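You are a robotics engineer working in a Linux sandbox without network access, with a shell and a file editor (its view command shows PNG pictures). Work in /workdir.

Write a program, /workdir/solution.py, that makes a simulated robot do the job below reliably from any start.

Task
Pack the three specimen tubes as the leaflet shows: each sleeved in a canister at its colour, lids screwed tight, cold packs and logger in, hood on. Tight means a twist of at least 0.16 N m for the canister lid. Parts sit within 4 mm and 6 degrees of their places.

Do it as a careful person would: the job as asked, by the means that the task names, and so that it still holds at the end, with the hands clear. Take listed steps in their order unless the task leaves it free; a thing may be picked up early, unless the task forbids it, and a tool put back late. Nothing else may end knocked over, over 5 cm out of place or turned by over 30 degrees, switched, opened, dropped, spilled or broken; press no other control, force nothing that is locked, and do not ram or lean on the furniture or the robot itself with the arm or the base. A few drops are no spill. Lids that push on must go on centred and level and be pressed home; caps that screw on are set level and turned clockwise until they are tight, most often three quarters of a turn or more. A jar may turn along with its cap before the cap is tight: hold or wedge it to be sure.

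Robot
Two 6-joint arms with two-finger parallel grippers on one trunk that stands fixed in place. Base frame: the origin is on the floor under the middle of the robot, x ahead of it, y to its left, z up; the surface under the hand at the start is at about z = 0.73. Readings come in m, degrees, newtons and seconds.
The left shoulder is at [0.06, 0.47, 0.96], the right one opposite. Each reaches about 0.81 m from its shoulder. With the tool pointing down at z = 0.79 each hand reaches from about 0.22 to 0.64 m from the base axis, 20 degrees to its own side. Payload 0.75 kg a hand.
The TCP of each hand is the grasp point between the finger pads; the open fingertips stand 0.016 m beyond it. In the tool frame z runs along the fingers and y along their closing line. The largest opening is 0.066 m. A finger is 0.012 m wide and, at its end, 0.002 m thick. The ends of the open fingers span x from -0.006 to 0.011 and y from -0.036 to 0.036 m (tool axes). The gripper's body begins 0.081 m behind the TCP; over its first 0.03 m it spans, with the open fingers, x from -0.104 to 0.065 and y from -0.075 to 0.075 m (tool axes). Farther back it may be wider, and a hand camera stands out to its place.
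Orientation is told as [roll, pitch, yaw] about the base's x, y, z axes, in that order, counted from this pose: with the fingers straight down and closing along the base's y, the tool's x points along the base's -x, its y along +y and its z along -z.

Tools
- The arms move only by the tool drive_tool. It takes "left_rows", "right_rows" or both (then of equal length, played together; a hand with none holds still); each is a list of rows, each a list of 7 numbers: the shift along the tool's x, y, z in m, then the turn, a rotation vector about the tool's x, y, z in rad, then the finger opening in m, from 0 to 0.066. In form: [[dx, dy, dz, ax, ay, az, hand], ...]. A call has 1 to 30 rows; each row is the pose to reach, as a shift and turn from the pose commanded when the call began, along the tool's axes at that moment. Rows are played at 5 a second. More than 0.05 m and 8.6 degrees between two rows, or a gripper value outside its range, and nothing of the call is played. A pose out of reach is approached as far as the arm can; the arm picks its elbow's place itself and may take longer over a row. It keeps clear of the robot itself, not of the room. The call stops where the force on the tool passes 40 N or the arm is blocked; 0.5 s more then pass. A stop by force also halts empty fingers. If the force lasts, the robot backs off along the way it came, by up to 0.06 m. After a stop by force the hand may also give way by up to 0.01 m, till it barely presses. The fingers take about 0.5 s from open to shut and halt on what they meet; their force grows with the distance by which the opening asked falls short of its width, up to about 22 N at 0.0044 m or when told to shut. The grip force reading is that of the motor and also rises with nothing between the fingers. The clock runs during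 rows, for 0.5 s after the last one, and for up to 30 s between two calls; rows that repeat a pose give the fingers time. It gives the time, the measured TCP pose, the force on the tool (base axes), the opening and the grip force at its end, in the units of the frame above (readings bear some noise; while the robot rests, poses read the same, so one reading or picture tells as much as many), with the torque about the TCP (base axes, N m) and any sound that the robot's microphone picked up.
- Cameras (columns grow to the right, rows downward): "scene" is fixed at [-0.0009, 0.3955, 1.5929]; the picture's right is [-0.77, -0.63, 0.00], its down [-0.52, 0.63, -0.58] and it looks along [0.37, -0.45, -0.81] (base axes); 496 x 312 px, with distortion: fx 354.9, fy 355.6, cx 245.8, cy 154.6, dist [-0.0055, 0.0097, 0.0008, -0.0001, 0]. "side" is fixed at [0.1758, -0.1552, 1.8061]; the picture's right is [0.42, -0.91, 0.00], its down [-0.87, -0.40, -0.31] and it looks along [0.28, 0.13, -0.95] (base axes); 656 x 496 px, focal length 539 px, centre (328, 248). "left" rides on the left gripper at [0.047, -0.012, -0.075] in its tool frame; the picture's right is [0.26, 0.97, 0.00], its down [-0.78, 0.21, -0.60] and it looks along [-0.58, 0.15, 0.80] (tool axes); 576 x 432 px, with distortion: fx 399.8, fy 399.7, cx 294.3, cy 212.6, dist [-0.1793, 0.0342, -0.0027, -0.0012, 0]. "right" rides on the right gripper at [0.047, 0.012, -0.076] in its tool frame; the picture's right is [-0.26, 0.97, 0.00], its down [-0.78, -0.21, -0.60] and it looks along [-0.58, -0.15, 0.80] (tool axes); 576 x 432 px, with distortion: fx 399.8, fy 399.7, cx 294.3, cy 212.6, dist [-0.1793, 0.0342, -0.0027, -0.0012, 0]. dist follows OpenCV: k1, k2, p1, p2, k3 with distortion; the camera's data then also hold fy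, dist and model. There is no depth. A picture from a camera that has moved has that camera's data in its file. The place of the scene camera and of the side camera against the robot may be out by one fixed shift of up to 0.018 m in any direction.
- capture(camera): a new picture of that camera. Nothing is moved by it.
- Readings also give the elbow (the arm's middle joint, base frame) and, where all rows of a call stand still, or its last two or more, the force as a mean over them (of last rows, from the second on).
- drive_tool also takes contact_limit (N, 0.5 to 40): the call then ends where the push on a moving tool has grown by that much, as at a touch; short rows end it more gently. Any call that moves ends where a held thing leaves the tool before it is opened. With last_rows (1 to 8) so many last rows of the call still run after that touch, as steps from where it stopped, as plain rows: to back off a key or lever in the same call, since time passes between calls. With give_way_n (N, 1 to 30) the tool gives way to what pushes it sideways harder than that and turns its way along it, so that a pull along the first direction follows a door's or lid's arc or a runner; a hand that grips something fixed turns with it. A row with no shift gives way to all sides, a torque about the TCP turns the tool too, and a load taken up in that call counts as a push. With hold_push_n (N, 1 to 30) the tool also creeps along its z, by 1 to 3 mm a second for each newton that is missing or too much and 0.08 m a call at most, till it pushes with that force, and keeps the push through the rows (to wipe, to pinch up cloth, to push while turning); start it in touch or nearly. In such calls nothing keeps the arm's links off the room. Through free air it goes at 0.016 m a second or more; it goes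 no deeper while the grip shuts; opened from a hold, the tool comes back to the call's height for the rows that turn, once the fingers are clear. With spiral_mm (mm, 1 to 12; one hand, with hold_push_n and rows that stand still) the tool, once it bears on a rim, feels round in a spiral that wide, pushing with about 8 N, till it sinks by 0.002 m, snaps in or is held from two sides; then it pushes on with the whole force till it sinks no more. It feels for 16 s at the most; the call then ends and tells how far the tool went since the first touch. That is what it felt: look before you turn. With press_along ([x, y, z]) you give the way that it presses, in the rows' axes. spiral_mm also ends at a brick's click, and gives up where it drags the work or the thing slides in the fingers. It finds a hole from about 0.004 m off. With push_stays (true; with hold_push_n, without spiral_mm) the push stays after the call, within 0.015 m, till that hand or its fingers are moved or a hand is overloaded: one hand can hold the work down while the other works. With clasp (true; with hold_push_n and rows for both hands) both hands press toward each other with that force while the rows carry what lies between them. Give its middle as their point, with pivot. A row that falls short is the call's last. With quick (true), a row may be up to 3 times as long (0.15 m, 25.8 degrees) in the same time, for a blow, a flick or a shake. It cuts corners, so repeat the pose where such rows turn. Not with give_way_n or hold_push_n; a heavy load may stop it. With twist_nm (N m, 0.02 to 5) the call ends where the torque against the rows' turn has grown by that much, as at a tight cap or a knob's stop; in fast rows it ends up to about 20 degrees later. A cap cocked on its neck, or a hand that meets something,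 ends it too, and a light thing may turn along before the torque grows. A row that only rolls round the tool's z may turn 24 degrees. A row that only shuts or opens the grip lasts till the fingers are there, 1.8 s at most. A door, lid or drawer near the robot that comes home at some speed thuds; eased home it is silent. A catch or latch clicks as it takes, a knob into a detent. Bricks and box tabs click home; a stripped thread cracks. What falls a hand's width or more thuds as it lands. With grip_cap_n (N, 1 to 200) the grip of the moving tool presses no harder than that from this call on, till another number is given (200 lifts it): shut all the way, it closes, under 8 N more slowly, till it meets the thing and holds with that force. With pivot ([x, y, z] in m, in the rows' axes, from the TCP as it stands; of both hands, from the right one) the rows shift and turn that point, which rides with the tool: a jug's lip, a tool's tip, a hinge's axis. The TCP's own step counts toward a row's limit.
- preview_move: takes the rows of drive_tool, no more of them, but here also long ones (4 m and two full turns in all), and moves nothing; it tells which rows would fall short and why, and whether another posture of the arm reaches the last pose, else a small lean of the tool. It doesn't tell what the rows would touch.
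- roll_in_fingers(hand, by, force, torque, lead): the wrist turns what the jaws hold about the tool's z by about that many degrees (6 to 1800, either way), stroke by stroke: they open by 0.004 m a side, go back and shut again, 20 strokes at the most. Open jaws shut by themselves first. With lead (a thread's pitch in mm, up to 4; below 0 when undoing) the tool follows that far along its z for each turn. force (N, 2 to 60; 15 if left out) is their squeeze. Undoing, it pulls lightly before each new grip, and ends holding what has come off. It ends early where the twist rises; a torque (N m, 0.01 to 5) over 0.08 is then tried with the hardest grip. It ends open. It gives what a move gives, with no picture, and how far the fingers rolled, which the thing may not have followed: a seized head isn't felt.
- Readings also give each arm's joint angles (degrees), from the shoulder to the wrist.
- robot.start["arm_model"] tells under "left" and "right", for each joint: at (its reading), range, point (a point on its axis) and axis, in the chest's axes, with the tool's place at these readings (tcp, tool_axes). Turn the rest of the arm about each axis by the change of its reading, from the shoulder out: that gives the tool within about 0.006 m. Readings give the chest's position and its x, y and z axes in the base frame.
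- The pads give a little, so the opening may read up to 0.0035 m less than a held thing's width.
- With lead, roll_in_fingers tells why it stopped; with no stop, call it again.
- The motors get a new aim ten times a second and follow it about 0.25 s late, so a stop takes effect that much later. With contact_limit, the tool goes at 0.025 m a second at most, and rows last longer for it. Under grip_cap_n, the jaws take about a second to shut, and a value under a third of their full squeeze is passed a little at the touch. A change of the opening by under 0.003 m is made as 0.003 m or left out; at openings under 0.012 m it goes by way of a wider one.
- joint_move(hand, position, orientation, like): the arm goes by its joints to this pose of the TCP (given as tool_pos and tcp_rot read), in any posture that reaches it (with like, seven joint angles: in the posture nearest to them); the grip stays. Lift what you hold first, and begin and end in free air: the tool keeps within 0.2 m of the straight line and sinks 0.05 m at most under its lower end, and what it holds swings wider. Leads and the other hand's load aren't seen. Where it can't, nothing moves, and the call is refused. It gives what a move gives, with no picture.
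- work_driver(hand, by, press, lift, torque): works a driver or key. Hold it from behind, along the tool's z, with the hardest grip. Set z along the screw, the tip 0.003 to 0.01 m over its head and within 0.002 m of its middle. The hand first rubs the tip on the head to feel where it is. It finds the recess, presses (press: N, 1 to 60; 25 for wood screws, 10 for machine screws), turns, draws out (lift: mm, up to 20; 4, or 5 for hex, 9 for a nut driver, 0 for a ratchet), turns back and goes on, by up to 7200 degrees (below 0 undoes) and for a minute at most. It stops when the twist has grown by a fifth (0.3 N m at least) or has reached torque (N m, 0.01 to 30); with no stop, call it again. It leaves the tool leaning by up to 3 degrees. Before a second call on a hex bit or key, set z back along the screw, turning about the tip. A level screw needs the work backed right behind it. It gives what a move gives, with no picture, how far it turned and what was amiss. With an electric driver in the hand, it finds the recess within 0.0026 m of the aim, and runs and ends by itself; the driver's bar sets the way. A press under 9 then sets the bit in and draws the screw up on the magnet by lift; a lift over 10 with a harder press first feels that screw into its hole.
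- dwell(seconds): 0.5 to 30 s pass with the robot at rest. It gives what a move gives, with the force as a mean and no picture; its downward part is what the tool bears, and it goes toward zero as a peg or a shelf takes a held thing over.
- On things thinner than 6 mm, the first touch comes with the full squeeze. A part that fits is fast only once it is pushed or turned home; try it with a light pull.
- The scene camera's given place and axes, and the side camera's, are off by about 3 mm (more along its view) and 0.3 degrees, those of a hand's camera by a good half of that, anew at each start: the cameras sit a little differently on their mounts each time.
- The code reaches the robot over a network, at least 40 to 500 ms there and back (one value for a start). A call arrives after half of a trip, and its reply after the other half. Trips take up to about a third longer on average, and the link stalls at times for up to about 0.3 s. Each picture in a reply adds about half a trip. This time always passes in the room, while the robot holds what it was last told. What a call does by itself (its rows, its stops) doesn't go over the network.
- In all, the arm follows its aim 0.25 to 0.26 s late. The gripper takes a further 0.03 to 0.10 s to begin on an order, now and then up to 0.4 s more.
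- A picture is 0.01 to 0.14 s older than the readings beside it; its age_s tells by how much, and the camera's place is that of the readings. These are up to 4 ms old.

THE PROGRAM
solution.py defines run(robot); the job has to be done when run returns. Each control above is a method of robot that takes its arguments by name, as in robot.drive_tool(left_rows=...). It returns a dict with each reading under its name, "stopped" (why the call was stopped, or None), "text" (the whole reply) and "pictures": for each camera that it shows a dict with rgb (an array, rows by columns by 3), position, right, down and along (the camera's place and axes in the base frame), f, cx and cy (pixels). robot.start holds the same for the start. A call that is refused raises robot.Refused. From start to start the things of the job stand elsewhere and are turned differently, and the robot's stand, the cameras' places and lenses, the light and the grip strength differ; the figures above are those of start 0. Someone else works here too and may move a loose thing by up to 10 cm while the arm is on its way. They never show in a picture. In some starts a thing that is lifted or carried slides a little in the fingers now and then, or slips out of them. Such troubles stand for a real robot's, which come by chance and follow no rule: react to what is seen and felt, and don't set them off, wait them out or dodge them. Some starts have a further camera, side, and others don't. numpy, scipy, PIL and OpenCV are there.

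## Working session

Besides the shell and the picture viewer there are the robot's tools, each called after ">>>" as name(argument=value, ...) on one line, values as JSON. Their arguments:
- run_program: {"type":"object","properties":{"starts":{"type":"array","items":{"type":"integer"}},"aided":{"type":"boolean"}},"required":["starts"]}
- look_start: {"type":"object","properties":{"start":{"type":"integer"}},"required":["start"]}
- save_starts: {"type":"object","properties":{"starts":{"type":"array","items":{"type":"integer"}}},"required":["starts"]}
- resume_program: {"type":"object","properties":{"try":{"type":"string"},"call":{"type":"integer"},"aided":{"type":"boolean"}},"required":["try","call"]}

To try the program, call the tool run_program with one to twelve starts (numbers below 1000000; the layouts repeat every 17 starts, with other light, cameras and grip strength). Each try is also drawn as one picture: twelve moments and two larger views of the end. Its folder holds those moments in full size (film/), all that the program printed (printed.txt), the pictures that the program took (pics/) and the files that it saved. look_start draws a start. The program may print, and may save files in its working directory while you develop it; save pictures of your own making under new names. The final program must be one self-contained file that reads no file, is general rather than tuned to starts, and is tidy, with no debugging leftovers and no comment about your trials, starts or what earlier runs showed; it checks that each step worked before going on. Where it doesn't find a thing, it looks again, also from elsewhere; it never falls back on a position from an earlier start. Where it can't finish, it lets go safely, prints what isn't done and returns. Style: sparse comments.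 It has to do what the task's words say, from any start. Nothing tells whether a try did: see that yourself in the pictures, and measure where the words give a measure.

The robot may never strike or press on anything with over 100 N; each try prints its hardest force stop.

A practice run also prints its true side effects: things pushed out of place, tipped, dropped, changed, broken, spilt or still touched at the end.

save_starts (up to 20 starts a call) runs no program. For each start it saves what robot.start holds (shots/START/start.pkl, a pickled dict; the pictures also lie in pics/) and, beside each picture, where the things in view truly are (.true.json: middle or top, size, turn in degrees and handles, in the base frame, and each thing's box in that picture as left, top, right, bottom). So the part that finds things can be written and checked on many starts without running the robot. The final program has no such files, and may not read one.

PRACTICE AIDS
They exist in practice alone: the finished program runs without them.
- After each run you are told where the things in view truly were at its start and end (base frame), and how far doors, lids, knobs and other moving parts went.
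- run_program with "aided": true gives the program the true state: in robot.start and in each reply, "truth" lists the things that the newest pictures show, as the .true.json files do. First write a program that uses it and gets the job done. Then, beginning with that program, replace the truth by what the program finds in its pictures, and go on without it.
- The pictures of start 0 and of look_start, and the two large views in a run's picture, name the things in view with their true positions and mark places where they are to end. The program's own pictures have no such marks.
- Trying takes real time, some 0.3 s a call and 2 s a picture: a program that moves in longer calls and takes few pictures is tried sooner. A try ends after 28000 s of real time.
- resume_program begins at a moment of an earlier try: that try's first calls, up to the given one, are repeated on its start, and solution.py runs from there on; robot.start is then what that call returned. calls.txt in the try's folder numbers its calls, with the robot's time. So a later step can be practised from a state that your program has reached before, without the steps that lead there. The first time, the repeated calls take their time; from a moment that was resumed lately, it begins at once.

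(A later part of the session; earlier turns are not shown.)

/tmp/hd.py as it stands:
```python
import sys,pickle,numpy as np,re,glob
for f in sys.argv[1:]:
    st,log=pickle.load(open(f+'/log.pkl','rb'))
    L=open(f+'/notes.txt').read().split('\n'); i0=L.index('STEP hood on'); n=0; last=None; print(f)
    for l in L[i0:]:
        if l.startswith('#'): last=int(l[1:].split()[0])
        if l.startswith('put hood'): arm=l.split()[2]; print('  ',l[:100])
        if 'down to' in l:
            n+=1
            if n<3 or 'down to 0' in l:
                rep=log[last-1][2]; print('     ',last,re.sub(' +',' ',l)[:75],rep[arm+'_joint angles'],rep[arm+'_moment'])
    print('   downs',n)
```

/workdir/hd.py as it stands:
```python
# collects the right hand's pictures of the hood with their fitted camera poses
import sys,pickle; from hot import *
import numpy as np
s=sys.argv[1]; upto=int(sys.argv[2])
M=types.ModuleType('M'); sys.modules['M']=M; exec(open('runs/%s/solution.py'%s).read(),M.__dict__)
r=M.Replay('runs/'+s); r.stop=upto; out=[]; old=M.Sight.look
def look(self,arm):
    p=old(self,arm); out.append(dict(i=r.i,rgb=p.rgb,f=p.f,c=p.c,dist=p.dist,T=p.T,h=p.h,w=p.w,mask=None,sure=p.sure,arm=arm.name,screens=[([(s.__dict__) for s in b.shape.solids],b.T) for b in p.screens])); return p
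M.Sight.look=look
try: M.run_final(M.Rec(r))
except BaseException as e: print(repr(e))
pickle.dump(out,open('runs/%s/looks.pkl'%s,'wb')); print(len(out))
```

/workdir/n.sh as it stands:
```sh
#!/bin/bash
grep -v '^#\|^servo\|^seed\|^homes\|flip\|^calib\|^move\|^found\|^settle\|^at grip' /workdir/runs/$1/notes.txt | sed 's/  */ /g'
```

>>> run_program(starts=[85,89,92,93,97,100,101,109,110,114,117,118])

```text
start 85: the program ran to its end; ended at 1499 s after 581 calls; force stops 0; side effects: none; picture: runs/024_start85/film.png
truly, at the start (base frame, m): square canister middle [0.405, 0.3, 0.771], turned -90.0 degrees; absorbent sleeve middle [0.468, 0.313, 0.776], turned -30.0 degrees; red capped specimen tube middle [0.56, 0.22, 0.786], turned -90.0 degrees; square canister middle [0.405, 0.22, 0.771], turned -90.0 degrees; absorbent sleeve middle [0.506, 0.216, 0.776], turned 169.0 degrees; yellow capped specimen tube middle [0.56, 0.14, 0.786], turned -90.0 degrees; square canister middle [0.41, 0.106, 0.771], turned 117.0 degrees; absorbent sleeve middle [0.508, 0.145, 0.776], turned -124.0 degrees; green capped specimen tube middle [0.56, 0.3, 0.786], turned -90.0 degrees; slim cold pack middle [0.302, -0.413, 0.775], turned -90.0 degrees; slim cold pack middle [0.302, -0.297, 0.775], turned -90.0 degrees; slim cold pack middle [0.358, -0.413, 0.775], turned -90.0 degrees; slim cold pack middle [0.358, -0.297, 0.775], turned -90.0 degrees; temperature logger middle [0.3, -0.13, 0.776], turned -90.0 degrees; shipper hood middle [0.495, -0.365, 0.801], turned -90.0 degrees; canister lid middle [0.32, 0.3, 0.763], turned -90.0 degrees
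truly, at the end (base frame, m): square canister middle [0.455, 0.009, 0.787], turned 180.0 degrees; absorbent sleeve middle [0.454, 0.008, 0.796], turned -45.0 degrees; red capped specimen tube middle [0.453, 0.007, 0.808], turned -121.0 degrees; square canister middle [0.455, -0.07, 0.787], turned 90.0 degrees; absorbent sleeve middle [0.455, -0.07, 0.796], turned 167.0 degrees; yellow capped specimen tube middle [0.455, -0.07, 0.808], turned -107.0 degrees; square canister middle [0.455, -0.149, 0.787], turned 90.0 degrees; absorbent sleeve middle [0.455, -0.149, 0.796], turned -167.0 degrees; green capped specimen tube middle [0.456, -0.148, 0.808], turned 137.0 degrees; slim cold pack middle [0.397, -0.133, 0.787], turned -91.0 degrees; slim cold pack middle [0.398, -0.007, 0.787], turned -90.0 degrees; slim cold pack middle [0.511, -0.134, 0.787], turned -91.0 degrees; slim cold pack middle [0.512, -0.008, 0.787], turned -90.0 degrees; shipper hood middle [0.455, -0.069, 0.837], turned -90.0 degrees; canister lid middle [0.455, 0.009, 0.832], turned -165.0 degrees; canister lid middle [0.455, -0.07, 0.832], turned 55.0 degrees
Packed: all steps are done.
cpu 180 setbacks 0

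start 89: the program ran to its end; ended at 1882 s after 692 calls; force stops 0; side effects: none; picture: runs/024_start89/film.png
truly, at the start (base frame, m): square canister middle [0.455, 0.3, 0.771], turned -90.0 degrees; absorbent sleeve middle [0.497, 0.405, 0.747], turned -1.0 degrees; red capped specimen tube middle [0.61, 0.22, 0.786], turned -90.0 degrees; square canister middle [0.48, 0.238, 0.771], turned -95.0 degrees; absorbent sleeve middle [0.549, 0.218, 0.776], turned -36.0 degrees; yellow capped specimen tube middle [0.61, 0.14, 0.786], turned -90.0 degrees; square canister middle [0.47, 0.108, 0.771], turned -111.0 degrees; absorbent sleeve middle [0.545, 0.137, 0.776], turned -74.0 degrees; green capped specimen tube middle [0.61, 0.3, 0.786], turned -90.0 degrees; slim cold pack middle [0.352, -0.413, 0.775], turned -90.0 degrees; slim cold pack middle [0.352, -0.297, 0.775], turned -90.0 degrees; slim cold pack middle [0.408, -0.413, 0.775], turned -90.0 degrees; slim cold pack middle [0.408, -0.297, 0.775], turned -90.0 degrees; temperature logger middle [0.35, -0.13, 0.776], turned -90.0 degrees; shipper hood middle [0.545, -0.365, 0.801], turned -90.0 degrees; canister lid middle [0.314, 0.308, 0.763], turned -45.0 degrees
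truly, at the end (base frame, m): square canister middle [0.505, 0.008, 0.787], turned -89.0 degrees; absorbent sleeve middle [0.506, 0.009, 0.796], turned -147.0 degrees; red capped specimen tube middle [0.506, 0.008, 0.808], turned -105.0 degrees; square canister middle [0.505, -0.07, 0.787], turned 91.0 degrees; absorbent sleeve middle [0.505, -0.07, 0.796], turned -18.0 degrees; yellow capped specimen tube middle [0.506, -0.07, 0.808], turned -68.0 degrees; square canister middle [0.504, -0.148, 0.787], turned 179.0 degrees; absorbent sleeve middle [0.504, -0.147, 0.796], turned -136.0 degrees; green capped specimen tube middle [0.504, -0.148, 0.808], turned -47.0 degrees; slim cold pack middle [0.561, -0.134, 0.787], turned 89.0 degrees; slim cold pack middle [0.563, -0.008, 0.787], turned 90.0 degrees; slim cold pack middle [0.447, -0.132, 0.787], turned -91.0 degrees; slim cold pack middle [0.449, -0.006, 0.787], turned -90.0 degrees; temperature logger middle [0.448, -0.069, 0.788], turned -90.0 degrees; shipper hood middle [0.506, -0.069, 0.837], turned -90.0 degrees; canister lid middle [0.505, 0.008, 0.832], turned 14.0 degrees
Packed: all steps are done.
cpu 246 setbacks 2

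start 92: the program ran to its end; ended at 1470 s after 610 calls; force stops 0; side effects: none; picture: runs/024_start92/film.png
truly, at the start (base frame, m): square canister middle [0.467, 0.438, 0.771], turned 22.0 degrees; absorbent sleeve middle [0.547, 0.405, 0.776], turned -118.0 degrees; red capped specimen tube middle [0.61, 0.32, 0.786], turned -90.0 degrees; square canister middle [0.455, 0.32, 0.771], turned -90.0 degrees; absorbent sleeve middle [0.519, 0.314, 0.776], turned -83.0 degrees; yellow capped specimen tube middle [0.61, 0.24, 0.786], turned -90.0 degrees; square canister middle [0.474, 0.215, 0.771], turned -112.0 degrees; absorbent sleeve middle [0.562, 0.221, 0.776], turned 147.0 degrees; green capped specimen tube middle [0.61, 0.4, 0.786], turned -90.0 degrees; slim cold pack middle [0.379, -0.384, 0.771], turned 6.0 degrees; slim cold pack middle [0.312, -0.24, 0.771], turned -89.0 degrees; slim cold pack middle [0.408, -0.313, 0.775], turned -90.0 degrees; slim cold pack middle [0.408, -0.197, 0.775], turned -90.0 degrees; temperature logger middle [0.35, -0.03, 0.776], turned -90.0 degrees; shipper hood middle [0.545, -0.265, 0.801], turned -90.0 degrees; canister lid middle [0.323, 0.391, 0.763], turned -161.0 degrees
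truly, at the end (base frame, m): square canister middle [0.504, 0.109, 0.787], turned 2.0 degrees; absorbent sleeve middle [0.504, 0.11, 0.796], turned -141.0 degrees; red capped specimen tube middle [0.504, 0.11, 0.808], turned -67.0 degrees; square canister middle [0.505, 0.031, 0.787], turned 180.0 degrees; absorbent sleeve middle [0.505, 0.033, 0.796], turned -109.0 degrees; yellow capped specimen tube middle [0.506, 0.033, 0.808], turned -103.0 degrees; square canister middle [0.505, -0.048, 0.787], turned 90.0 degrees; absorbent sleeve middle [0.505, -0.047, 0.796], turned 84.0 degrees; green capped specimen tube middle [0.506, -0.046, 0.808], turned -103.0 degrees; slim cold pack middle [0.561, -0.032, 0.787], turned 90.0 degrees; slim cold pack middle [0.447, -0.032, 0.787], turned -90.0 degrees; slim cold pack middle [0.562, 0.094, 0.787], turned -90.0 degrees; slim cold pack middle [0.447, 0.095, 0.787], turned -89.0 degrees; temperature logger middle [0.447, 0.031, 0.788], turned -90.0 degrees; shipper hood middle [0.504, 0.031, 0.837], turned -90.0 degrees; canister lid middle [0.504, 0.109, 0.832], turned -144.0 degrees
Packed: all steps are done.
cpu 224 setbacks 0

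start 93: the program ran to its end; ended at 1613 s after 630 calls; force stops 0; side effects: none; picture: runs/024_start93/film.png
truly, at the start (base frame, m): square canister middle [0.455, 0.4, 0.771], turned -90.0 degrees; absorbent sleeve middle [0.518, 0.503, 0.747], turned 175.0 degrees; red capped specimen tube middle [0.61, 0.32, 0.786], turned -90.0 degrees; square canister middle [0.466, 0.309, 0.771], turned -74.0 degrees; absorbent sleeve middle [0.533, 0.349, 0.776], turned 157.0 degrees; yellow capped specimen tube middle [0.61, 0.24, 0.786], turned -90.0 degrees; square canister middle [0.429, 0.222, 0.771], turned -22.0 degrees; absorbent sleeve middle [0.542, 0.214, 0.776], turned 136.0 degrees; green capped specimen tube middle [0.61, 0.4, 0.786], turned -90.0 degrees; slim cold pack middle [0.316, -0.311, 0.771], turned 103.0 degrees; slim cold pack middle [0.27, -0.185, 0.739], turned 94.0 degrees; slim cold pack middle [0.408, -0.313, 0.775], turned -90.0 degrees; slim cold pack middle [0.408, -0.197, 0.775], turned -90.0 degrees; temperature logger middle [0.35, -0.03, 0.776], turned -90.0 degrees; shipper hood middle [0.545, -0.265, 0.801], turned -90.0 degrees; canister lid middle [0.36, 0.417, 0.763], turned 160.0 degrees
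truly, at the end (base frame, m): square canister middle [0.504, 0.109, 0.787], turned -88.0 degrees; red capped specimen tube middle [0.506, 0.109, 0.808], turned -114.0 degrees; square canister middle [0.504, 0.031, 0.787], turned -88.0 degrees; absorbent sleeve middle [0.503, 0.031, 0.796], turned 156.0 degrees; yellow capped specimen tube middle [0.503, 0.032, 0.808], turned -101.0 degrees; square canister middle [0.505, -0.047, 0.787], turned -180.0 degrees; absorbent sleeve middle [0.505, -0.047, 0.796], turned 90.0 degrees; green capped specimen tube middle [0.505, -0.047, 0.808], turned -149.0 degrees; slim cold pack middle [0.447, -0.031, 0.787], turned 90.0 degrees; slim cold pack middle [0.447, 0.095, 0.787], turned -90.0 degrees; slim cold pack middle [0.562, -0.031, 0.787], turned -90.0 degrees; slim cold pack middle [0.562, 0.093, 0.787], turned -90.0 degrees; shipper hood middle [0.505, 0.031, 0.837], turned -90.0 degrees; canister lid middle [0.504, 0.109, 0.832], turned 102.0 degrees; canister lid middle [0.504, 0.031, 0.832], turned -150.0 degrees; canister lid middle [0.505, -0.047, 0.832], turned 113.0 degrees
Packed: all steps are done.
cpu 246 setbacks 0

start 97: the program ran to its end; ended at 1766 s after 609 calls; force stops 0; side effects: none; picture: runs/024_start97/film.png
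truly, at the start (base frame, m): square canister middle [0.482, 0.44, 0.771], turned -153.0 degrees; absorbent sleeve middle [0.593, 0.502, 0.748], turned -3.0 degrees; red capped specimen tube middle [0.61, 0.32, 0.786], turned -90.0 degrees; square canister middle [0.455, 0.32, 0.771], turned -90.0 degrees; absorbent sleeve middle [0.535, 0.32, 0.776], turned -90.0 degrees; yellow capped specimen tube middle [0.61, 0.24, 0.786], turned -90.0 degrees; square canister middle [0.457, 0.213, 0.771], turned -134.0 degrees; absorbent sleeve middle [0.548, 0.227, 0.776], turned 88.0 degrees; green capped specimen tube middle [0.61, 0.4, 0.786], turned -90.0 degrees; slim cold pack middle [0.377, -0.447, 0.739], turned 28.0 degrees; slim cold pack middle [0.352, -0.197, 0.775], turned -90.0 degrees; slim cold pack middle [0.408, -0.313, 0.775], turned -90.0 degrees; slim cold pack middle [0.408, -0.197, 0.775], turned -90.0 degrees; temperature logger middle [0.35, -0.03, 0.776], turned -90.0 degrees; shipper hood middle [0.545, -0.265, 0.801], turned -90.0 degrees; canister lid middle [0.375, 0.432, 0.763], turned 22.0 degrees
truly, at the end (base frame, m): square canister middle [0.505, 0.108, 0.787], turned -179.0 degrees; absorbent sleeve middle [0.505, 0.108, 0.796], turned -9.0 degrees; red capped specimen tube middle [0.506, 0.107, 0.808], turned -119.0 degrees; square canister middle [0.505, 0.03, 0.787], turned -91.0 degrees; absorbent sleeve middle [0.505, 0.03, 0.796], turned -122.0 degrees; yellow capped specimen tube middle [0.505, 0.029, 0.808], turned -91.0 degrees; square canister middle [0.506, -0.048, 0.787], turned 91.0 degrees; absorbent sleeve middle [0.505, -0.049, 0.796], turned 41.0 degrees; green capped specimen tube middle [0.505, -0.049, 0.808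], turned -148.0 degrees; slim cold pack middle [0.448, 0.093, 0.787], turned 90.0 degrees; slim cold pack middle [0.562, -0.034, 0.787], turned 90.0 degrees; slim cold pack middle [0.563, 0.092, 0.787], turned -90.0 degrees; slim cold pack middle [0.449, -0.033, 0.787], turned -90.0 degrees; shipper hood middle [0.505, 0.029, 0.837], turned -90.0 degrees; canister lid middle [0.505, 0.108, 0.832], turned -22.0 degrees; canister lid middle [0.505, 0.03, 0.832], turned -151.0 degrees
Packed: all steps are done.
cpu 248 setbacks 0

start 100: the program ran to its end; ended at 1998 s after 771 calls; force stops 0; side effects: none; picture: runs/024_start100/film.png
truly, at the start (base frame, m): square canister middle [0.518, 0.403, 0.771], turned -99.0 degrees; absorbent sleeve middle [0.588, 0.335, 0.776], turned -61.0 degrees; red capped specimen tube middle [0.66, 0.27, 0.786], turned -90.0 degrees; square canister middle [0.505, 0.27, 0.771], turned -90.0 degrees; absorbent sleeve middle [0.585, 0.27, 0.776], turned -90.0 degrees; yellow capped specimen tube middle [0.66, 0.19, 0.786], turned -90.0 degrees; square canister middle [0.505, 0.19, 0.771], turned -90.0 degrees; absorbent sleeve middle [0.562, 0.176, 0.776], turned -164.0 degrees; green capped specimen tube middle [0.66, 0.35, 0.786], turned -90.0 degrees; slim cold pack middle [0.376, -0.495, 0.742], turned 145.0 degrees; slim cold pack middle [0.402, -0.247, 0.775], turned -90.0 degrees; slim cold pack middle [0.458, -0.363, 0.775], turned -90.0 degrees; slim cold pack middle [0.458, -0.247, 0.775], turned -90.0 degrees; temperature logger middle [0.4, -0.08, 0.776], turned -90.0 degrees; shipper hood middle [0.595, -0.315, 0.801], turned -90.0 degrees; canister lid middle [0.369, 0.391, 0.763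], turned -108.0 degrees
truly, at the end (base frame, m): square canister middle [0.555, 0.059, 0.787], turned 0.0 degrees; absorbent sleeve middle [0.555, 0.058, 0.796], turned -108.0 degrees; red capped specimen tube middle [0.555, 0.058, 0.808], turned -120.0 degrees; square canister middle [0.555, -0.019, 0.787], turned 91.0 degrees; absorbent sleeve middle [0.556, -0.019, 0.796], turned -136.0 degrees; yellow capped specimen tube middle [0.556, -0.019, 0.808], turned -123.0 degrees; square canister middle [0.554, -0.097, 0.787], turned 90.0 degrees; absorbent sleeve middle [0.554, -0.097, 0.796], turned 134.0 degrees; green capped specimen tube middle [0.554, -0.096, 0.808], turned -52.0 degrees; slim cold pack middle [0.498, 0.045, 0.787], turned 90.0 degrees; slim cold pack middle [0.613, 0.044, 0.787], turned 90.0 degrees; slim cold pack middle [0.497, -0.083, 0.787], turned -90.0 degrees; slim cold pack middle [0.612, -0.083, 0.787], turned 90.0 degrees; temperature logger middle [0.497, -0.019, 0.788], turned -90.0 degrees; shipper hood middle [0.554, -0.02, 0.837], turned -90.0 degrees; canister lid middle [0.555, 0.059, 0.832], turned 178.0 degrees
Packed: all steps are done.
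cpu 255 setbacks 0

start 101: the program ran to its end; ended at 1875 s after 718 calls; force stops 0; side effects: none; picture: runs/024_start101/film.png
truly, at the start (base frame, m): square canister middle [0.505, 0.35, 0.771], turned -90.0 degrees; absorbent sleeve middle [0.57, 0.366, 0.776], turned -106.0 degrees; red capped specimen tube middle [0.66, 0.27, 0.786], turned -90.0 degrees; square canister middle [0.505, 0.27, 0.771], turned -90.0 degrees; absorbent sleeve middle [0.599, 0.26, 0.776], turned -59.0 degrees; yellow capped specimen tube middle [0.66, 0.19, 0.786], turned -90.0 degrees; square canister middle [0.505, 0.19, 0.771], turned -90.0 degrees; absorbent sleeve middle [0.566, 0.148, 0.776], turned 96.0 degrees; green capped specimen tube middle [0.66, 0.35, 0.786], turned -90.0 degrees; slim cold pack middle [0.402, -0.363, 0.775], turned -90.0 degrees; slim cold pack middle [0.402, -0.247, 0.775], turned -90.0 degrees; slim cold pack middle [0.458, -0.363, 0.775], turned -90.0 degrees; slim cold pack middle [0.458, -0.247, 0.775], turned -90.0 degrees; temperature logger middle [0.4, -0.08, 0.776], turned -90.0 degrees; shipper hood middle [0.595, -0.315, 0.801], turned -90.0 degrees; canister lid middle [0.42, 0.35, 0.763], turned -90.0 degrees
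truly, at the end (base frame, m): square canister middle [0.555, 0.058, 0.787], turned -90.0 degrees; absorbent sleeve middle [0.555, 0.059, 0.796], turned -119.0 degrees; red capped specimen tube middle [0.555, 0.059, 0.808], turned -106.0 degrees; square canister middle [0.554, -0.02, 0.787], turned 89.0 degrees; absorbent sleeve middle [0.554, -0.019, 0.796], turned -74.0 degrees; yellow capped specimen tube middle [0.553, -0.019, 0.808], turned -87.0 degrees; square canister middle [0.555, -0.098, 0.787], turned 91.0 degrees; absorbent sleeve middle [0.556, -0.097, 0.796], turned 64.0 degrees; green capped specimen tube middle [0.555, -0.097, 0.808], turned -61.0 degrees; slim cold pack middle [0.497, 0.044, 0.787], turned 90.0 degrees; slim cold pack middle [0.497, -0.083, 0.787], turned -90.0 degrees; slim cold pack middle [0.613, 0.043, 0.787], turned 90.0 degrees; slim cold pack middle [0.612, -0.083, 0.787], turned 90.0 degrees; temperature logger middle [0.497, -0.02, 0.788], turned -91.0 degrees; shipper hood middle [0.554, -0.021, 0.837], turned -90.0 degrees; canister lid middle [0.555, 0.059, 0.832], turned -73.0 degrees
Packed: all steps are done.
cpu 247 setbacks 1

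start 109: the program ran to its end; ended at 1761 s after 619 calls; force stops 0; side effects: none; picture: runs/024_start109/film.png
truly, at the start (base frame, m): square canister middle [0.467, 0.438, 0.771], turned 22.0 degrees; absorbent sleeve middle [0.547, 0.405, 0.776], turned -118.0 degrees; red capped specimen tube middle [0.61, 0.32, 0.786], turned -90.0 degrees; square canister middle [0.455, 0.32, 0.771], turned -90.0 degrees; absorbent sleeve middle [0.519, 0.314, 0.776], turned -83.0 degrees; yellow capped specimen tube middle [0.61, 0.24, 0.786], turned -90.0 degrees; square canister middle [0.474, 0.215, 0.771], turned -112.0 degrees; absorbent sleeve middle [0.562, 0.221, 0.776], turned 147.0 degrees; green capped specimen tube middle [0.61, 0.4, 0.786], turned -90.0 degrees; slim cold pack middle [0.379, -0.384, 0.771], turned 6.0 degrees; slim cold pack middle [0.312, -0.24, 0.771], turned -89.0 degrees; slim cold pack middle [0.408, -0.313, 0.775], turned -90.0 degrees; slim cold pack middle [0.408, -0.197, 0.775], turned -90.0 degrees; temperature logger middle [0.35, -0.03, 0.776], turned -90.0 degrees; shipper hood middle [0.545, -0.265, 0.801], turned -90.0 degrees; canister lid middle [0.323, 0.391, 0.763], turned -161.0 degrees
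truly, at the end (base frame, m): square canister middle [0.506, 0.108, 0.787], turned 2.0 degrees; absorbent sleeve middle [0.506, 0.108, 0.796], turned -146.0 degrees; red capped specimen tube middle [0.505, 0.108, 0.808], turned -72.0 degrees; square canister middle [0.505, 0.031, 0.787], turned -90.0 degrees; absorbent sleeve middle [0.504, 0.031, 0.796], turned -114.0 degrees; yellow capped specimen tube middle [0.504, 0.031, 0.808], turned -107.0 degrees; square canister middle [0.505, -0.048, 0.787], turned 90.0 degrees; absorbent sleeve middle [0.505, -0.047, 0.796], turned 88.0 degrees; green capped specimen tube middle [0.504, -0.048, 0.808], turned -90.0 degrees; slim cold pack middle [0.447, -0.034, 0.787], turned 90.0 degrees; slim cold pack middle [0.562, -0.033, 0.787], turned -90.0 degrees; slim cold pack middle [0.448, 0.094, 0.787], turned 90.0 degrees; slim cold pack middle [0.562, 0.093, 0.787], turned -89.0 degrees; temperature logger middle [0.448, 0.03, 0.788], turned -90.0 degrees; shipper hood middle [0.506, 0.031, 0.837], turned -90.0 degrees; canister lid middle [0.506, 0.108, 0.832], turned -145.0 degrees
Packed: all steps are done.
cpu 251 setbacks 0

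start 110: the program ran to its end; ended at 1672 s after 621 calls; force stops 0; side effects: none; picture: runs/024_start110/film.png
truly, at the start (base frame, m): square canister middle [0.455, 0.4, 0.771], turned -90.0 degrees; absorbent sleeve middle [0.518, 0.503, 0.747], turned 175.0 degrees; red capped specimen tube middle [0.61, 0.32, 0.786], turned -90.0 degrees; square canister middle [0.466, 0.309, 0.771], turned -74.0 degrees; absorbent sleeve middle [0.533, 0.349, 0.776], turned 157.0 degrees; yellow capped specimen tube middle [0.61, 0.24, 0.786], turned -90.0 degrees; square canister middle [0.429, 0.222, 0.771], turned -22.0 degrees; absorbent sleeve middle [0.542, 0.214, 0.776], turned 136.0 degrees; green capped specimen tube middle [0.61, 0.4, 0.786], turned -90.0 degrees; slim cold pack middle [0.316, -0.311, 0.771], turned 103.0 degrees; slim cold pack middle [0.27, -0.185, 0.739], turned 94.0 degrees; slim cold pack middle [0.408, -0.313, 0.775], turned -90.0 degrees; slim cold pack middle [0.408, -0.197, 0.775], turned -90.0 degrees; temperature logger middle [0.35, -0.03, 0.776], turned -90.0 degrees; shipper hood middle [0.545, -0.265, 0.801], turned -90.0 degrees; canister lid middle [0.36, 0.417, 0.763], turned 160.0 degrees
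truly, at the end (base frame, m): square canister middle [0.505, 0.109, 0.787], turned -88.0 degrees; absorbent sleeve middle [0.505, 0.108, 0.796], turned 152.0 degrees; red capped specimen tube middle [0.505, 0.108, 0.808], turned -119.0 degrees; square canister middle [0.505, 0.031, 0.787], turned -89.0 degrees; absorbent sleeve middle [0.506, 0.03, 0.796], turned 133.0 degrees; yellow capped specimen tube middle [0.507, 0.029, 0.808], turned -98.0 degrees; square canister middle [0.506, -0.048, 0.787], turned -180.0 degrees; absorbent sleeve middle [0.507, -0.048, 0.796], turned 96.0 degrees; green capped specimen tube middle [0.507, -0.049, 0.808], turned -144.0 degrees; slim cold pack middle [0.448, -0.033, 0.787], turned 90.0 degrees; slim cold pack middle [0.449, 0.093, 0.787], turned -90.0 degrees; slim cold pack middle [0.563, -0.032, 0.787], turned -90.0 degrees; slim cold pack middle [0.563, 0.093, 0.787], turned -90.0 degrees; shipper hood middle [0.506, 0.03, 0.837], turned -90.0 degrees; canister lid middle [0.505, 0.109, 0.832], turned 103.0 degrees; canister lid middle [0.505, 0.031, 0.832], turned -164.0 degrees
Packed: all steps are done.
cpu 231 setbacks 0

start 114: the program ran to its end; ended at 1649 s after 626 calls; force stops 0; side effects: none; picture: runs/024_start114/film.png
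truly, at the start (base frame, m): square canister middle [0.482, 0.44, 0.771], turned -153.0 degrees; absorbent sleeve middle [0.593, 0.502, 0.748], turned -3.0 degrees; red capped specimen tube middle [0.61, 0.32, 0.786], turned -90.0 degrees; square canister middle [0.455, 0.32, 0.771], turned -90.0 degrees; absorbent sleeve middle [0.535, 0.32, 0.776], turned -90.0 degrees; yellow capped specimen tube middle [0.61, 0.24, 0.786], turned -90.0 degrees; square canister middle [0.457, 0.213, 0.771], turned -134.0 degrees; absorbent sleeve middle [0.548, 0.227, 0.776], turned 88.0 degrees; green capped specimen tube middle [0.61, 0.4, 0.786], turned -90.0 degrees; slim cold pack middle [0.377, -0.447, 0.739], turned 28.0 degrees; slim cold pack middle [0.352, -0.197, 0.775], turned -90.0 degrees; slim cold pack middle [0.408, -0.313, 0.775], turned -90.0 degrees; slim cold pack middle [0.408, -0.197, 0.775], turned -90.0 degrees; temperature logger middle [0.35, -0.03, 0.776], turned -90.0 degrees; shipper hood middle [0.545, -0.265, 0.801], turned -90.0 degrees; canister lid middle [0.375, 0.432, 0.763], turned 22.0 degrees
truly, at the end (base frame, m): square canister middle [0.506, 0.108, 0.787], turned 179.0 degrees; absorbent sleeve middle [0.506, 0.108, 0.796], turned -4.0 degrees; red capped specimen tube middle [0.507, 0.108, 0.808], turned -110.0 degrees; square canister middle [0.505, 0.03, 0.787], turned -89.0 degrees; absorbent sleeve middle [0.505, 0.031, 0.796], turned -106.0 degrees; yellow capped specimen tube middle [0.504, 0.032, 0.808], turned -104.0 degrees; square canister middle [0.505, -0.048, 0.787], turned 90.0 degrees; absorbent sleeve middle [0.505, -0.048, 0.796], turned 42.0 degrees; green capped specimen tube middle [0.506, -0.048, 0.808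], turned -150.0 degrees; slim cold pack middle [0.448, 0.093, 0.787], turned 90.0 degrees; slim cold pack middle [0.447, -0.032, 0.787], turned -90.0 degrees; slim cold pack middle [0.562, 0.093, 0.787], turned 90.0 degrees; slim cold pack middle [0.561, -0.033, 0.787], turned 90.0 degrees; temperature logger middle [0.447, 0.031, 0.788], turned -90.0 degrees; shipper hood middle [0.505, 0.029, 0.837], turned -90.0 degrees; canister lid middle [0.506, 0.108, 0.832], turned -25.0 degrees
Packed: all steps are done.
cpu 275 setbacks 0

start 117: the program ran to its end; ended at 1988 s after 751 calls; force stops 0; side effects: none; picture: runs/024_start117/film.png
truly, at the start (base frame, m): square canister middle [0.518, 0.403, 0.771], turned -99.0 degrees; absorbent sleeve middle [0.588, 0.335, 0.776], turned -61.0 degrees; red capped specimen tube middle [0.66, 0.27, 0.786], turned -90.0 degrees; square canister middle [0.505, 0.27, 0.771], turned -90.0 degrees; absorbent sleeve middle [0.585, 0.27, 0.776], turned -90.0 degrees; yellow capped specimen tube middle [0.66, 0.19, 0.786], turned -90.0 degrees; square canister middle [0.505, 0.19, 0.771], turned -90.0 degrees; absorbent sleeve middle [0.562, 0.176, 0.776], turned -164.0 degrees; green capped specimen tube middle [0.66, 0.35, 0.786], turned -90.0 degrees; slim cold pack middle [0.376, -0.495, 0.742], turned 145.0 degrees; slim cold pack middle [0.402, -0.247, 0.775], turned -90.0 degrees; slim cold pack middle [0.458, -0.363, 0.775], turned -90.0 degrees; slim cold pack middle [0.458, -0.247, 0.775], turned -90.0 degrees; temperature logger middle [0.4, -0.08, 0.776], turned -90.0 degrees; shipper hood middle [0.595, -0.315, 0.801], turned -90.0 degrees; canister lid middle [0.369, 0.391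, 0.763], turned -108.0 degrees
truly, at the end (base frame, m): square canister middle [0.555, 0.059, 0.787], turned 1.0 degrees; absorbent sleeve middle [0.554, 0.06, 0.796], turned -105.0 degrees; red capped specimen tube middle [0.554, 0.06, 0.808], turned -117.0 degrees; square canister middle [0.555, -0.019, 0.787], turned 91.0 degrees; absorbent sleeve middle [0.555, -0.019, 0.796], turned -145.0 degrees; yellow capped specimen tube middle [0.555, -0.018, 0.808], turned -113.0 degrees; square canister middle [0.554, -0.097, 0.787], turned 90.0 degrees; absorbent sleeve middle [0.555, -0.097, 0.796], turned 149.0 degrees; green capped specimen tube middle [0.555, -0.097, 0.808], turned -64.0 degrees; slim cold pack middle [0.498, 0.044, 0.787], turned 90.0 degrees; slim cold pack middle [0.497, -0.081, 0.787], turned -91.0 degrees; slim cold pack middle [0.611, -0.083, 0.787], turned -90.0 degrees; slim cold pack middle [0.612, 0.045, 0.787], turned 90.0 degrees; temperature logger middle [0.498, -0.019, 0.788], turned -90.0 degrees; shipper hood middle [0.555, -0.019, 0.837], turned -90.0 degrees; canister lid middle [0.555, 0.059, 0.832], turned 163.0 degrees
Packed: all steps are done.
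cpu 257 setbacks 0

start 118: the program ran to its end; ended at 1835 s after 742 calls; force stops 0; side effects: none; picture: runs/024_start118/film.png
truly, at the start (base frame, m): square canister middle [0.505, 0.35, 0.771], turned -90.0 degrees; absorbent sleeve middle [0.57, 0.366, 0.776], turned -106.0 degrees; red capped specimen tube middle [0.66, 0.27, 0.786], turned -90.0 degrees; square canister middle [0.505, 0.27, 0.771], turned -90.0 degrees; absorbent sleeve middle [0.599, 0.26, 0.776], turned -59.0 degrees; yellow capped specimen tube middle [0.66, 0.19, 0.786], turned -90.0 degrees; square canister middle [0.505, 0.19, 0.771], turned -90.0 degrees; absorbent sleeve middle [0.566, 0.148, 0.776], turned 96.0 degrees; green capped specimen tube middle [0.66, 0.35, 0.786], turned -90.0 degrees; slim cold pack middle [0.402, -0.363, 0.775], turned -90.0 degrees; slim cold pack middle [0.402, -0.247, 0.775], turned -90.0 degrees; slim cold pack middle [0.458, -0.363, 0.775], turned -90.0 degrees; slim cold pack middle [0.458, -0.247, 0.775], turned -90.0 degrees; temperature logger middle [0.4, -0.08, 0.776], turned -90.0 degrees; shipper hood middle [0.595, -0.315, 0.801], turned -90.0 degrees; canister lid middle [0.42, 0.35, 0.763], turned -90.0 degrees
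truly, at the end (base frame, m): square canister middle [0.556, 0.058, 0.787], turned -89.0 degrees; absorbent sleeve middle [0.555, 0.057, 0.796], turned -118.0 degrees; red capped specimen tube middle [0.555, 0.057, 0.808], turned -90.0 degrees; square canister middle [0.555, -0.019, 0.787], turned 90.0 degrees; absorbent sleeve middle [0.555, -0.02, 0.796], turned -45.0 degrees; yellow capped specimen tube middle [0.554, -0.02, 0.808], turned -90.0 degrees; square canister middle [0.555, -0.099, 0.787], turned 89.0 degrees; absorbent sleeve middle [0.555, -0.099, 0.796], turned 30.0 degrees; green capped specimen tube middle [0.555, -0.099, 0.808], turned -66.0 degrees; slim cold pack middle [0.613, 0.043, 0.787], turned 90.0 degrees; slim cold pack middle [0.499, 0.042, 0.787], turned 90.0 degrees; slim cold pack middle [0.498, -0.083, 0.787], turned -90.0 degrees; slim cold pack middle [0.613, -0.082, 0.787], turned 90.0 degrees; temperature logger middle [0.498, -0.02, 0.788], turned -90.0 degrees; shipper hood middle [0.555, -0.019, 0.837], turned -90.0 degrees; canister lid middle [0.556, 0.058, 0.832], turned -74.0 degrees
Packed: all steps are done.
cpu 235 setbacks 1
```

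```bash
cd /workdir; grep SETBACK runs/024_start*/notes.txt | cut -c1-200; python /tmp/hd.py runs/024_start* 2>&1 | cut -c1-100 | grep -v "down to"; for r in runs/024_start*; do echo $r; ./n.sh ${r#runs/} | sed -n '/STEP hood on/,$p' | grep "^measure hood\|^left" | cut -c1-140; done
```

```text
runs/024_start101/notes.txt:SETBACK the canister is no longer where it was 
runs/024_start118/notes.txt:SETBACK out of the right arm's reach 
runs/024_start89/notes.txt:SETBACK the canister is no longer where it was 
runs/024_start89/notes.txt:SETBACK the cold pack is no longer where it was 
runs/024_start100
   put hood right 2 (0.0 0.0 107.0 | yaw 90.0 tilt 0.0) rise 0 tilt 54
   downs 2
runs/024_start101
   put hood right 2 (0.0 0.0 107.0 | yaw 90.0 tilt 0.0) rise 0 tilt 56
   downs 2
runs/024_start109
   put hood right 2 (0.0 0.0 107.0 | yaw 90.0 tilt 0.0) rise 0 tilt 50
   downs 2
runs/024_start110
   put hood right 2 (0.0 0.0 107.0 | yaw 90.0 tilt 0.0) rise 0 tilt 50
   downs 2
runs/024_start114
   put hood right 2 (0.0 0.0 107.0 | yaw 90.0 tilt 0.0) rise 0 tilt 48
   downs 2
runs/024_start117
   put hood right 2 (0.0 0.0 107.0 | yaw 90.0 tilt 0.0) rise 0 tilt 57
   downs 2
runs/024_start118
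   put hood right 2 (0.0 0.0 107.0 | yaw 90.0 tilt 0.0) rise 0 tilt 57
   downs 2
runs/024_start85
   put hood right 2 (0.0 0.0 107.0 | yaw 90.0 tilt 0.0) rise 0 tilt 12
   downs 2
runs/024_start89
   put hood right 2 (0.0 0.0 107.0 | yaw 90.0 tilt 0.0) rise 0 tilt 27
   downs 2
runs/024_start92
   put hood right 2 (0.0 0.0 107.0 | yaw 90.0 tilt 0.0) rise 0 tilt 48
   downs 2
runs/024_start93
   put hood right 2 (0.0 0.0 107.0 | yaw 90.0 tilt 0.0) rise 0 tilt 51
   downs 2
runs/024_start97
   put hood right 2 (0.0 0.0 107.0 | yaw 90.0 tilt 0.0) rise 0 tilt 48
   downs 2
runs/024_start100
measure hood 1 0.41 167 [-0.1 -0.9 0.8 0.4 -0.1 -0.2] (40.4 -295.0 94.2 | yaw 89.9 tilt 0.8)
measure hood 1 0.71 232 [ 1.2 -1.2 0.3 -0.4 -0.9 0.1] (1.7 -0.6 211.8 | yaw 90.1 tilt 1.0)
measure hood 1 0.7 266 [-0.4 -0.1 -0.7 0.1 0.1 -0. ] (-1.3 0.4 133.1 | yaw 90.0 tilt 0.5)
left hood 0.72 413 [ 0.2 0.4 -0.3 0.4 -0.8 0.6]
runs/024_start101
measure hood 1 0.47 146 [ 0.1 0. 0.2 0.5 -0.2 0.2] (40.7 -296.1 90.8 | yaw 90.3 tilt 0.6)
measure hood 1 0.64 238 [ 0.1 -1.5 -0.8 -0.9 -0.7 -0.4] (-0.7 -1.0 202.7 | yaw 89.4 tilt 1.3)
measure hood 1 0.64 164 [ 0.1 -0.1 -0.8 0.2 0.2 0.2] (-0.6 -0.6 138.0 | yaw 90.0 tilt 0.2)
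left hood 0.71 404 [-0.2 -0.4 0.1 0.6 -0.8 0.7]
runs/024_start109
measure hood 1 0.47 143 [0.8 3.7 0.5 0.9 0. 0.5] (40.4 -289.9 93.1 | yaw 90.4 tilt 1.3)
measure hood 1 0.57 253 [-0.1 -4.2 0.2 -1.2 -0.9 -0.4] (-0.7 -4.5 214.2 | yaw 89.7 tilt 1.7)
measure hood 1 0.64 237 [-0.1 0.1 -0.3 -0.1 0.1 -0.2] (-0.7 -0.9 213.2 | yaw 89.6 tilt 0.3)
measure hood 2 0.53 339 [-1.5 -0.8 0.2 0.8 0.2 0.9] (-2.3 -1.9 132.6 | yaw 90.9 tilt 0.5)
left hood 0.7 401 [ 1.3 1.2 0. 0.3 -0.6 0.3]
runs/024_start110
measure hood 1 0.45 164 [-1.4 -3. 0.9 0.5 0. -1. ] (39.5 -297.6 91.5 | yaw 88.8 tilt 0.5)
measure hood 1 0.66 257 [ 1.3 0.6 -1.1 -0.8 -0.7 0.6] (2.1 0.6 210.9 | yaw 90.8 tilt 1.0)
measure hood 1 0.69 166 [ 0.2 0.6 0.3 0.3 -0.3 0.6] (2.5 -0.9 136.0 | yaw 90.5 tilt 0.4)
left hood 0.73 441 [ 1.6 0.3 -0.3 0.5 -0.7 0.4]
runs/024_start114
measure hood 1 0.44 140 [ 1. 0.1 3.2 -0.4 -0.6 0. ] (43.0 -294.3 94.3 | yaw 89.9 tilt 0.8)
measure hood 1 0.65 254 [ 1. -1.3 0.4 -0.5 -0.9 0. ] (-1.6 -1.1 209.4 | yaw 90.3 tilt 1.0)
measure hood 1 0.67 168 [-0.1 0.2 -0.5 0.3 -0. 0.3] (-1.0 1.0 136.4 | yaw 90.4 tilt 0.5)
left hood 0.71 416 [ 0.3 -0.2 -0.6 0.4 -0.7 0.2]
runs/024_start117
measure hood 1 0.53 146 [-0. 1.5 1.5 0.6 0.1 -0.2] (40.8 -292.8 93.9 | yaw 89.7 tilt 0.7)
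measure hood 1 0.61 72 [ 0.9 -0.7 -0.1 -0.7 -0.6 0.3] (1.6 -0.6 210.5 | yaw 90.4 tilt 1.2)
measure hood 1 0.7 188 [-2.2 -1.9 0.4 0.1 -1. 0.2] (-2.3 -1.1 136.9 | yaw 90.3 tilt 1.0)
left hood 0.7 424 [ 1.4 1.6 0.3 0.3 -0.5 0.5]
runs/024_start118
measure hood 1 0.59 167 [0.1 0.8 0.2 0.4 0.1 0.1] (41.8 -292.6 96.9 | yaw 90.0 tilt 1.0)
measure hood 1 0.66 236 [ 0.2 -3.4 -2.1 -0.8 -0.6 0.1] (3.0 -4.2 215.1 | yaw 89.8 tilt 1.3)
measure hood 1 0.66 230 [-0.2 0.1 0.1 -0. 0. -0.3] (1.4 -0.2 211.8 | yaw 89.6 tilt 0.1)
measure hood 1 0.67 161 [-0.2 -0.3 -0.2 0.2 -0.2 0.2] (1.4 -0.4 136.8 | yaw 89.9 tilt 0.3)
left hood 0.7 425 [ 0.9 1.3 -0.4 0.8 -0.9 0.6]
runs/024_start85
measure hood 1 0.4 109 [ 0.1 0.5 0.6 -0.2 -1. -0.4] (41.9 -296.3 91.9 | yaw 90.7 tilt 0.5)
measure hood 1 0.66 229 [ 0.3 0.5 1.1 -0.8 -1.8 -0.8] (0.1 -1.4 215.4 | yaw 89.5 tilt 2.1)
measure hood 2 0.58 312 [ 0.5 -0.6 -0.2 0.2 -0.1 0.5] (-1.0 -0.1 133.1 | yaw 90.8 tilt 0.1)
left hood 0.67 408 [ 0.9 0.2 -0.6 0.2 -0.3 0.4]
runs/024_start89
measure hood 1 0.36 132 [-0.8 -1.9 0.9 -0. -0.5 0.8] (41.4 -293.2 93.1 | yaw 90.8 tilt 0.5)
measure hood 1 0.58 264 [-1.3 -3.3 1.9 0.1 -2.1 0.1] (-2.0 -2.4 212.0 | yaw 90.1 tilt 1.9)
measure hood 1 0.6 247 [-1.6 -0.2 0.6 0.3 -0.6 0.4] (-2.5 0.9 216.5 | yaw 90.6 tilt 1.1)
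measure hood 1 0.61 259 [ 0.8 -1.1 -1.6 0.5 1.2 0.2] (-0.3 0.7 133.7 | yaw 90.3 tilt 1.5)
left hood 0.68 460 [ 1.8 1.3 -0.5 0.3 -0.3 0.2]
runs/024_start92
measure hood 1 0.44 143 [ 0.4 3.2 0.7 1. 0.1 -0.2] (41.2 -291.5 93.2 | yaw 89.6 tilt 1.3)
measure hood 1 0.62 247 [ 0.9 -1.8 -1.1 -0.5 -0.3 0.3] (3.6 -2.0 211.4 | yaw 90.2 tilt 0.7)
measure hood 1 0.66 170 [-0.7 0.5 0.6 0.2 -0.6 0.3] (1.1 0.9 137.5 | yaw 89.8 tilt 0.8)
left hood 0.75 413 [ 0.5 0.8 -0.2 0.4 -0.6 0. ]
runs/024_start93
measure hood 1 0.42 167 [-0.9 -2.7 0.8 0.3 -0.1 -0.6] (39.6 -297.4 91.9 | yaw 89.2 tilt 0.6)
measure hood 1 0.64 240 [ 0.5 -1.8 -0.3 -0.7 -0.7 -0.2] (1.9 -1.0 215.5 | yaw 89.6 tilt 0.9)
measure hood 1 0.63 238 [-1.2 0.1 -0.5 0.3 -0. 0.2] (-2.1 0.5 136.9 | yaw 90.3 tilt 0.6)
left hood 0.7 392 [ 1. 1.2 -0.3 0.4 -0.8 0.5]
runs/024_start97
measure hood 1 0.42 152 [ 0.6 -0.3 2.5 -0.6 -0.4 -0.1] (39.1 -294.9 94.9 | yaw 89.8 tilt 0.8)
measure hood 1 0.64 258 [ 0.5 -1.5 -0.1 -0.6 -0.7 0.1] (-0.1 -1.8 214.3 | yaw 90.3 tilt 1.3)
measure hood 1 0.66 171 [ 0.1 -0.1 -0.6 0.2 -0.1 0.3] (-0.2 0.4 135.8 | yaw 90.3 tilt 0.4)
left hood 0.7 419 [ 0.6 0. -0.5 0.5 -0.8 0.4]
```

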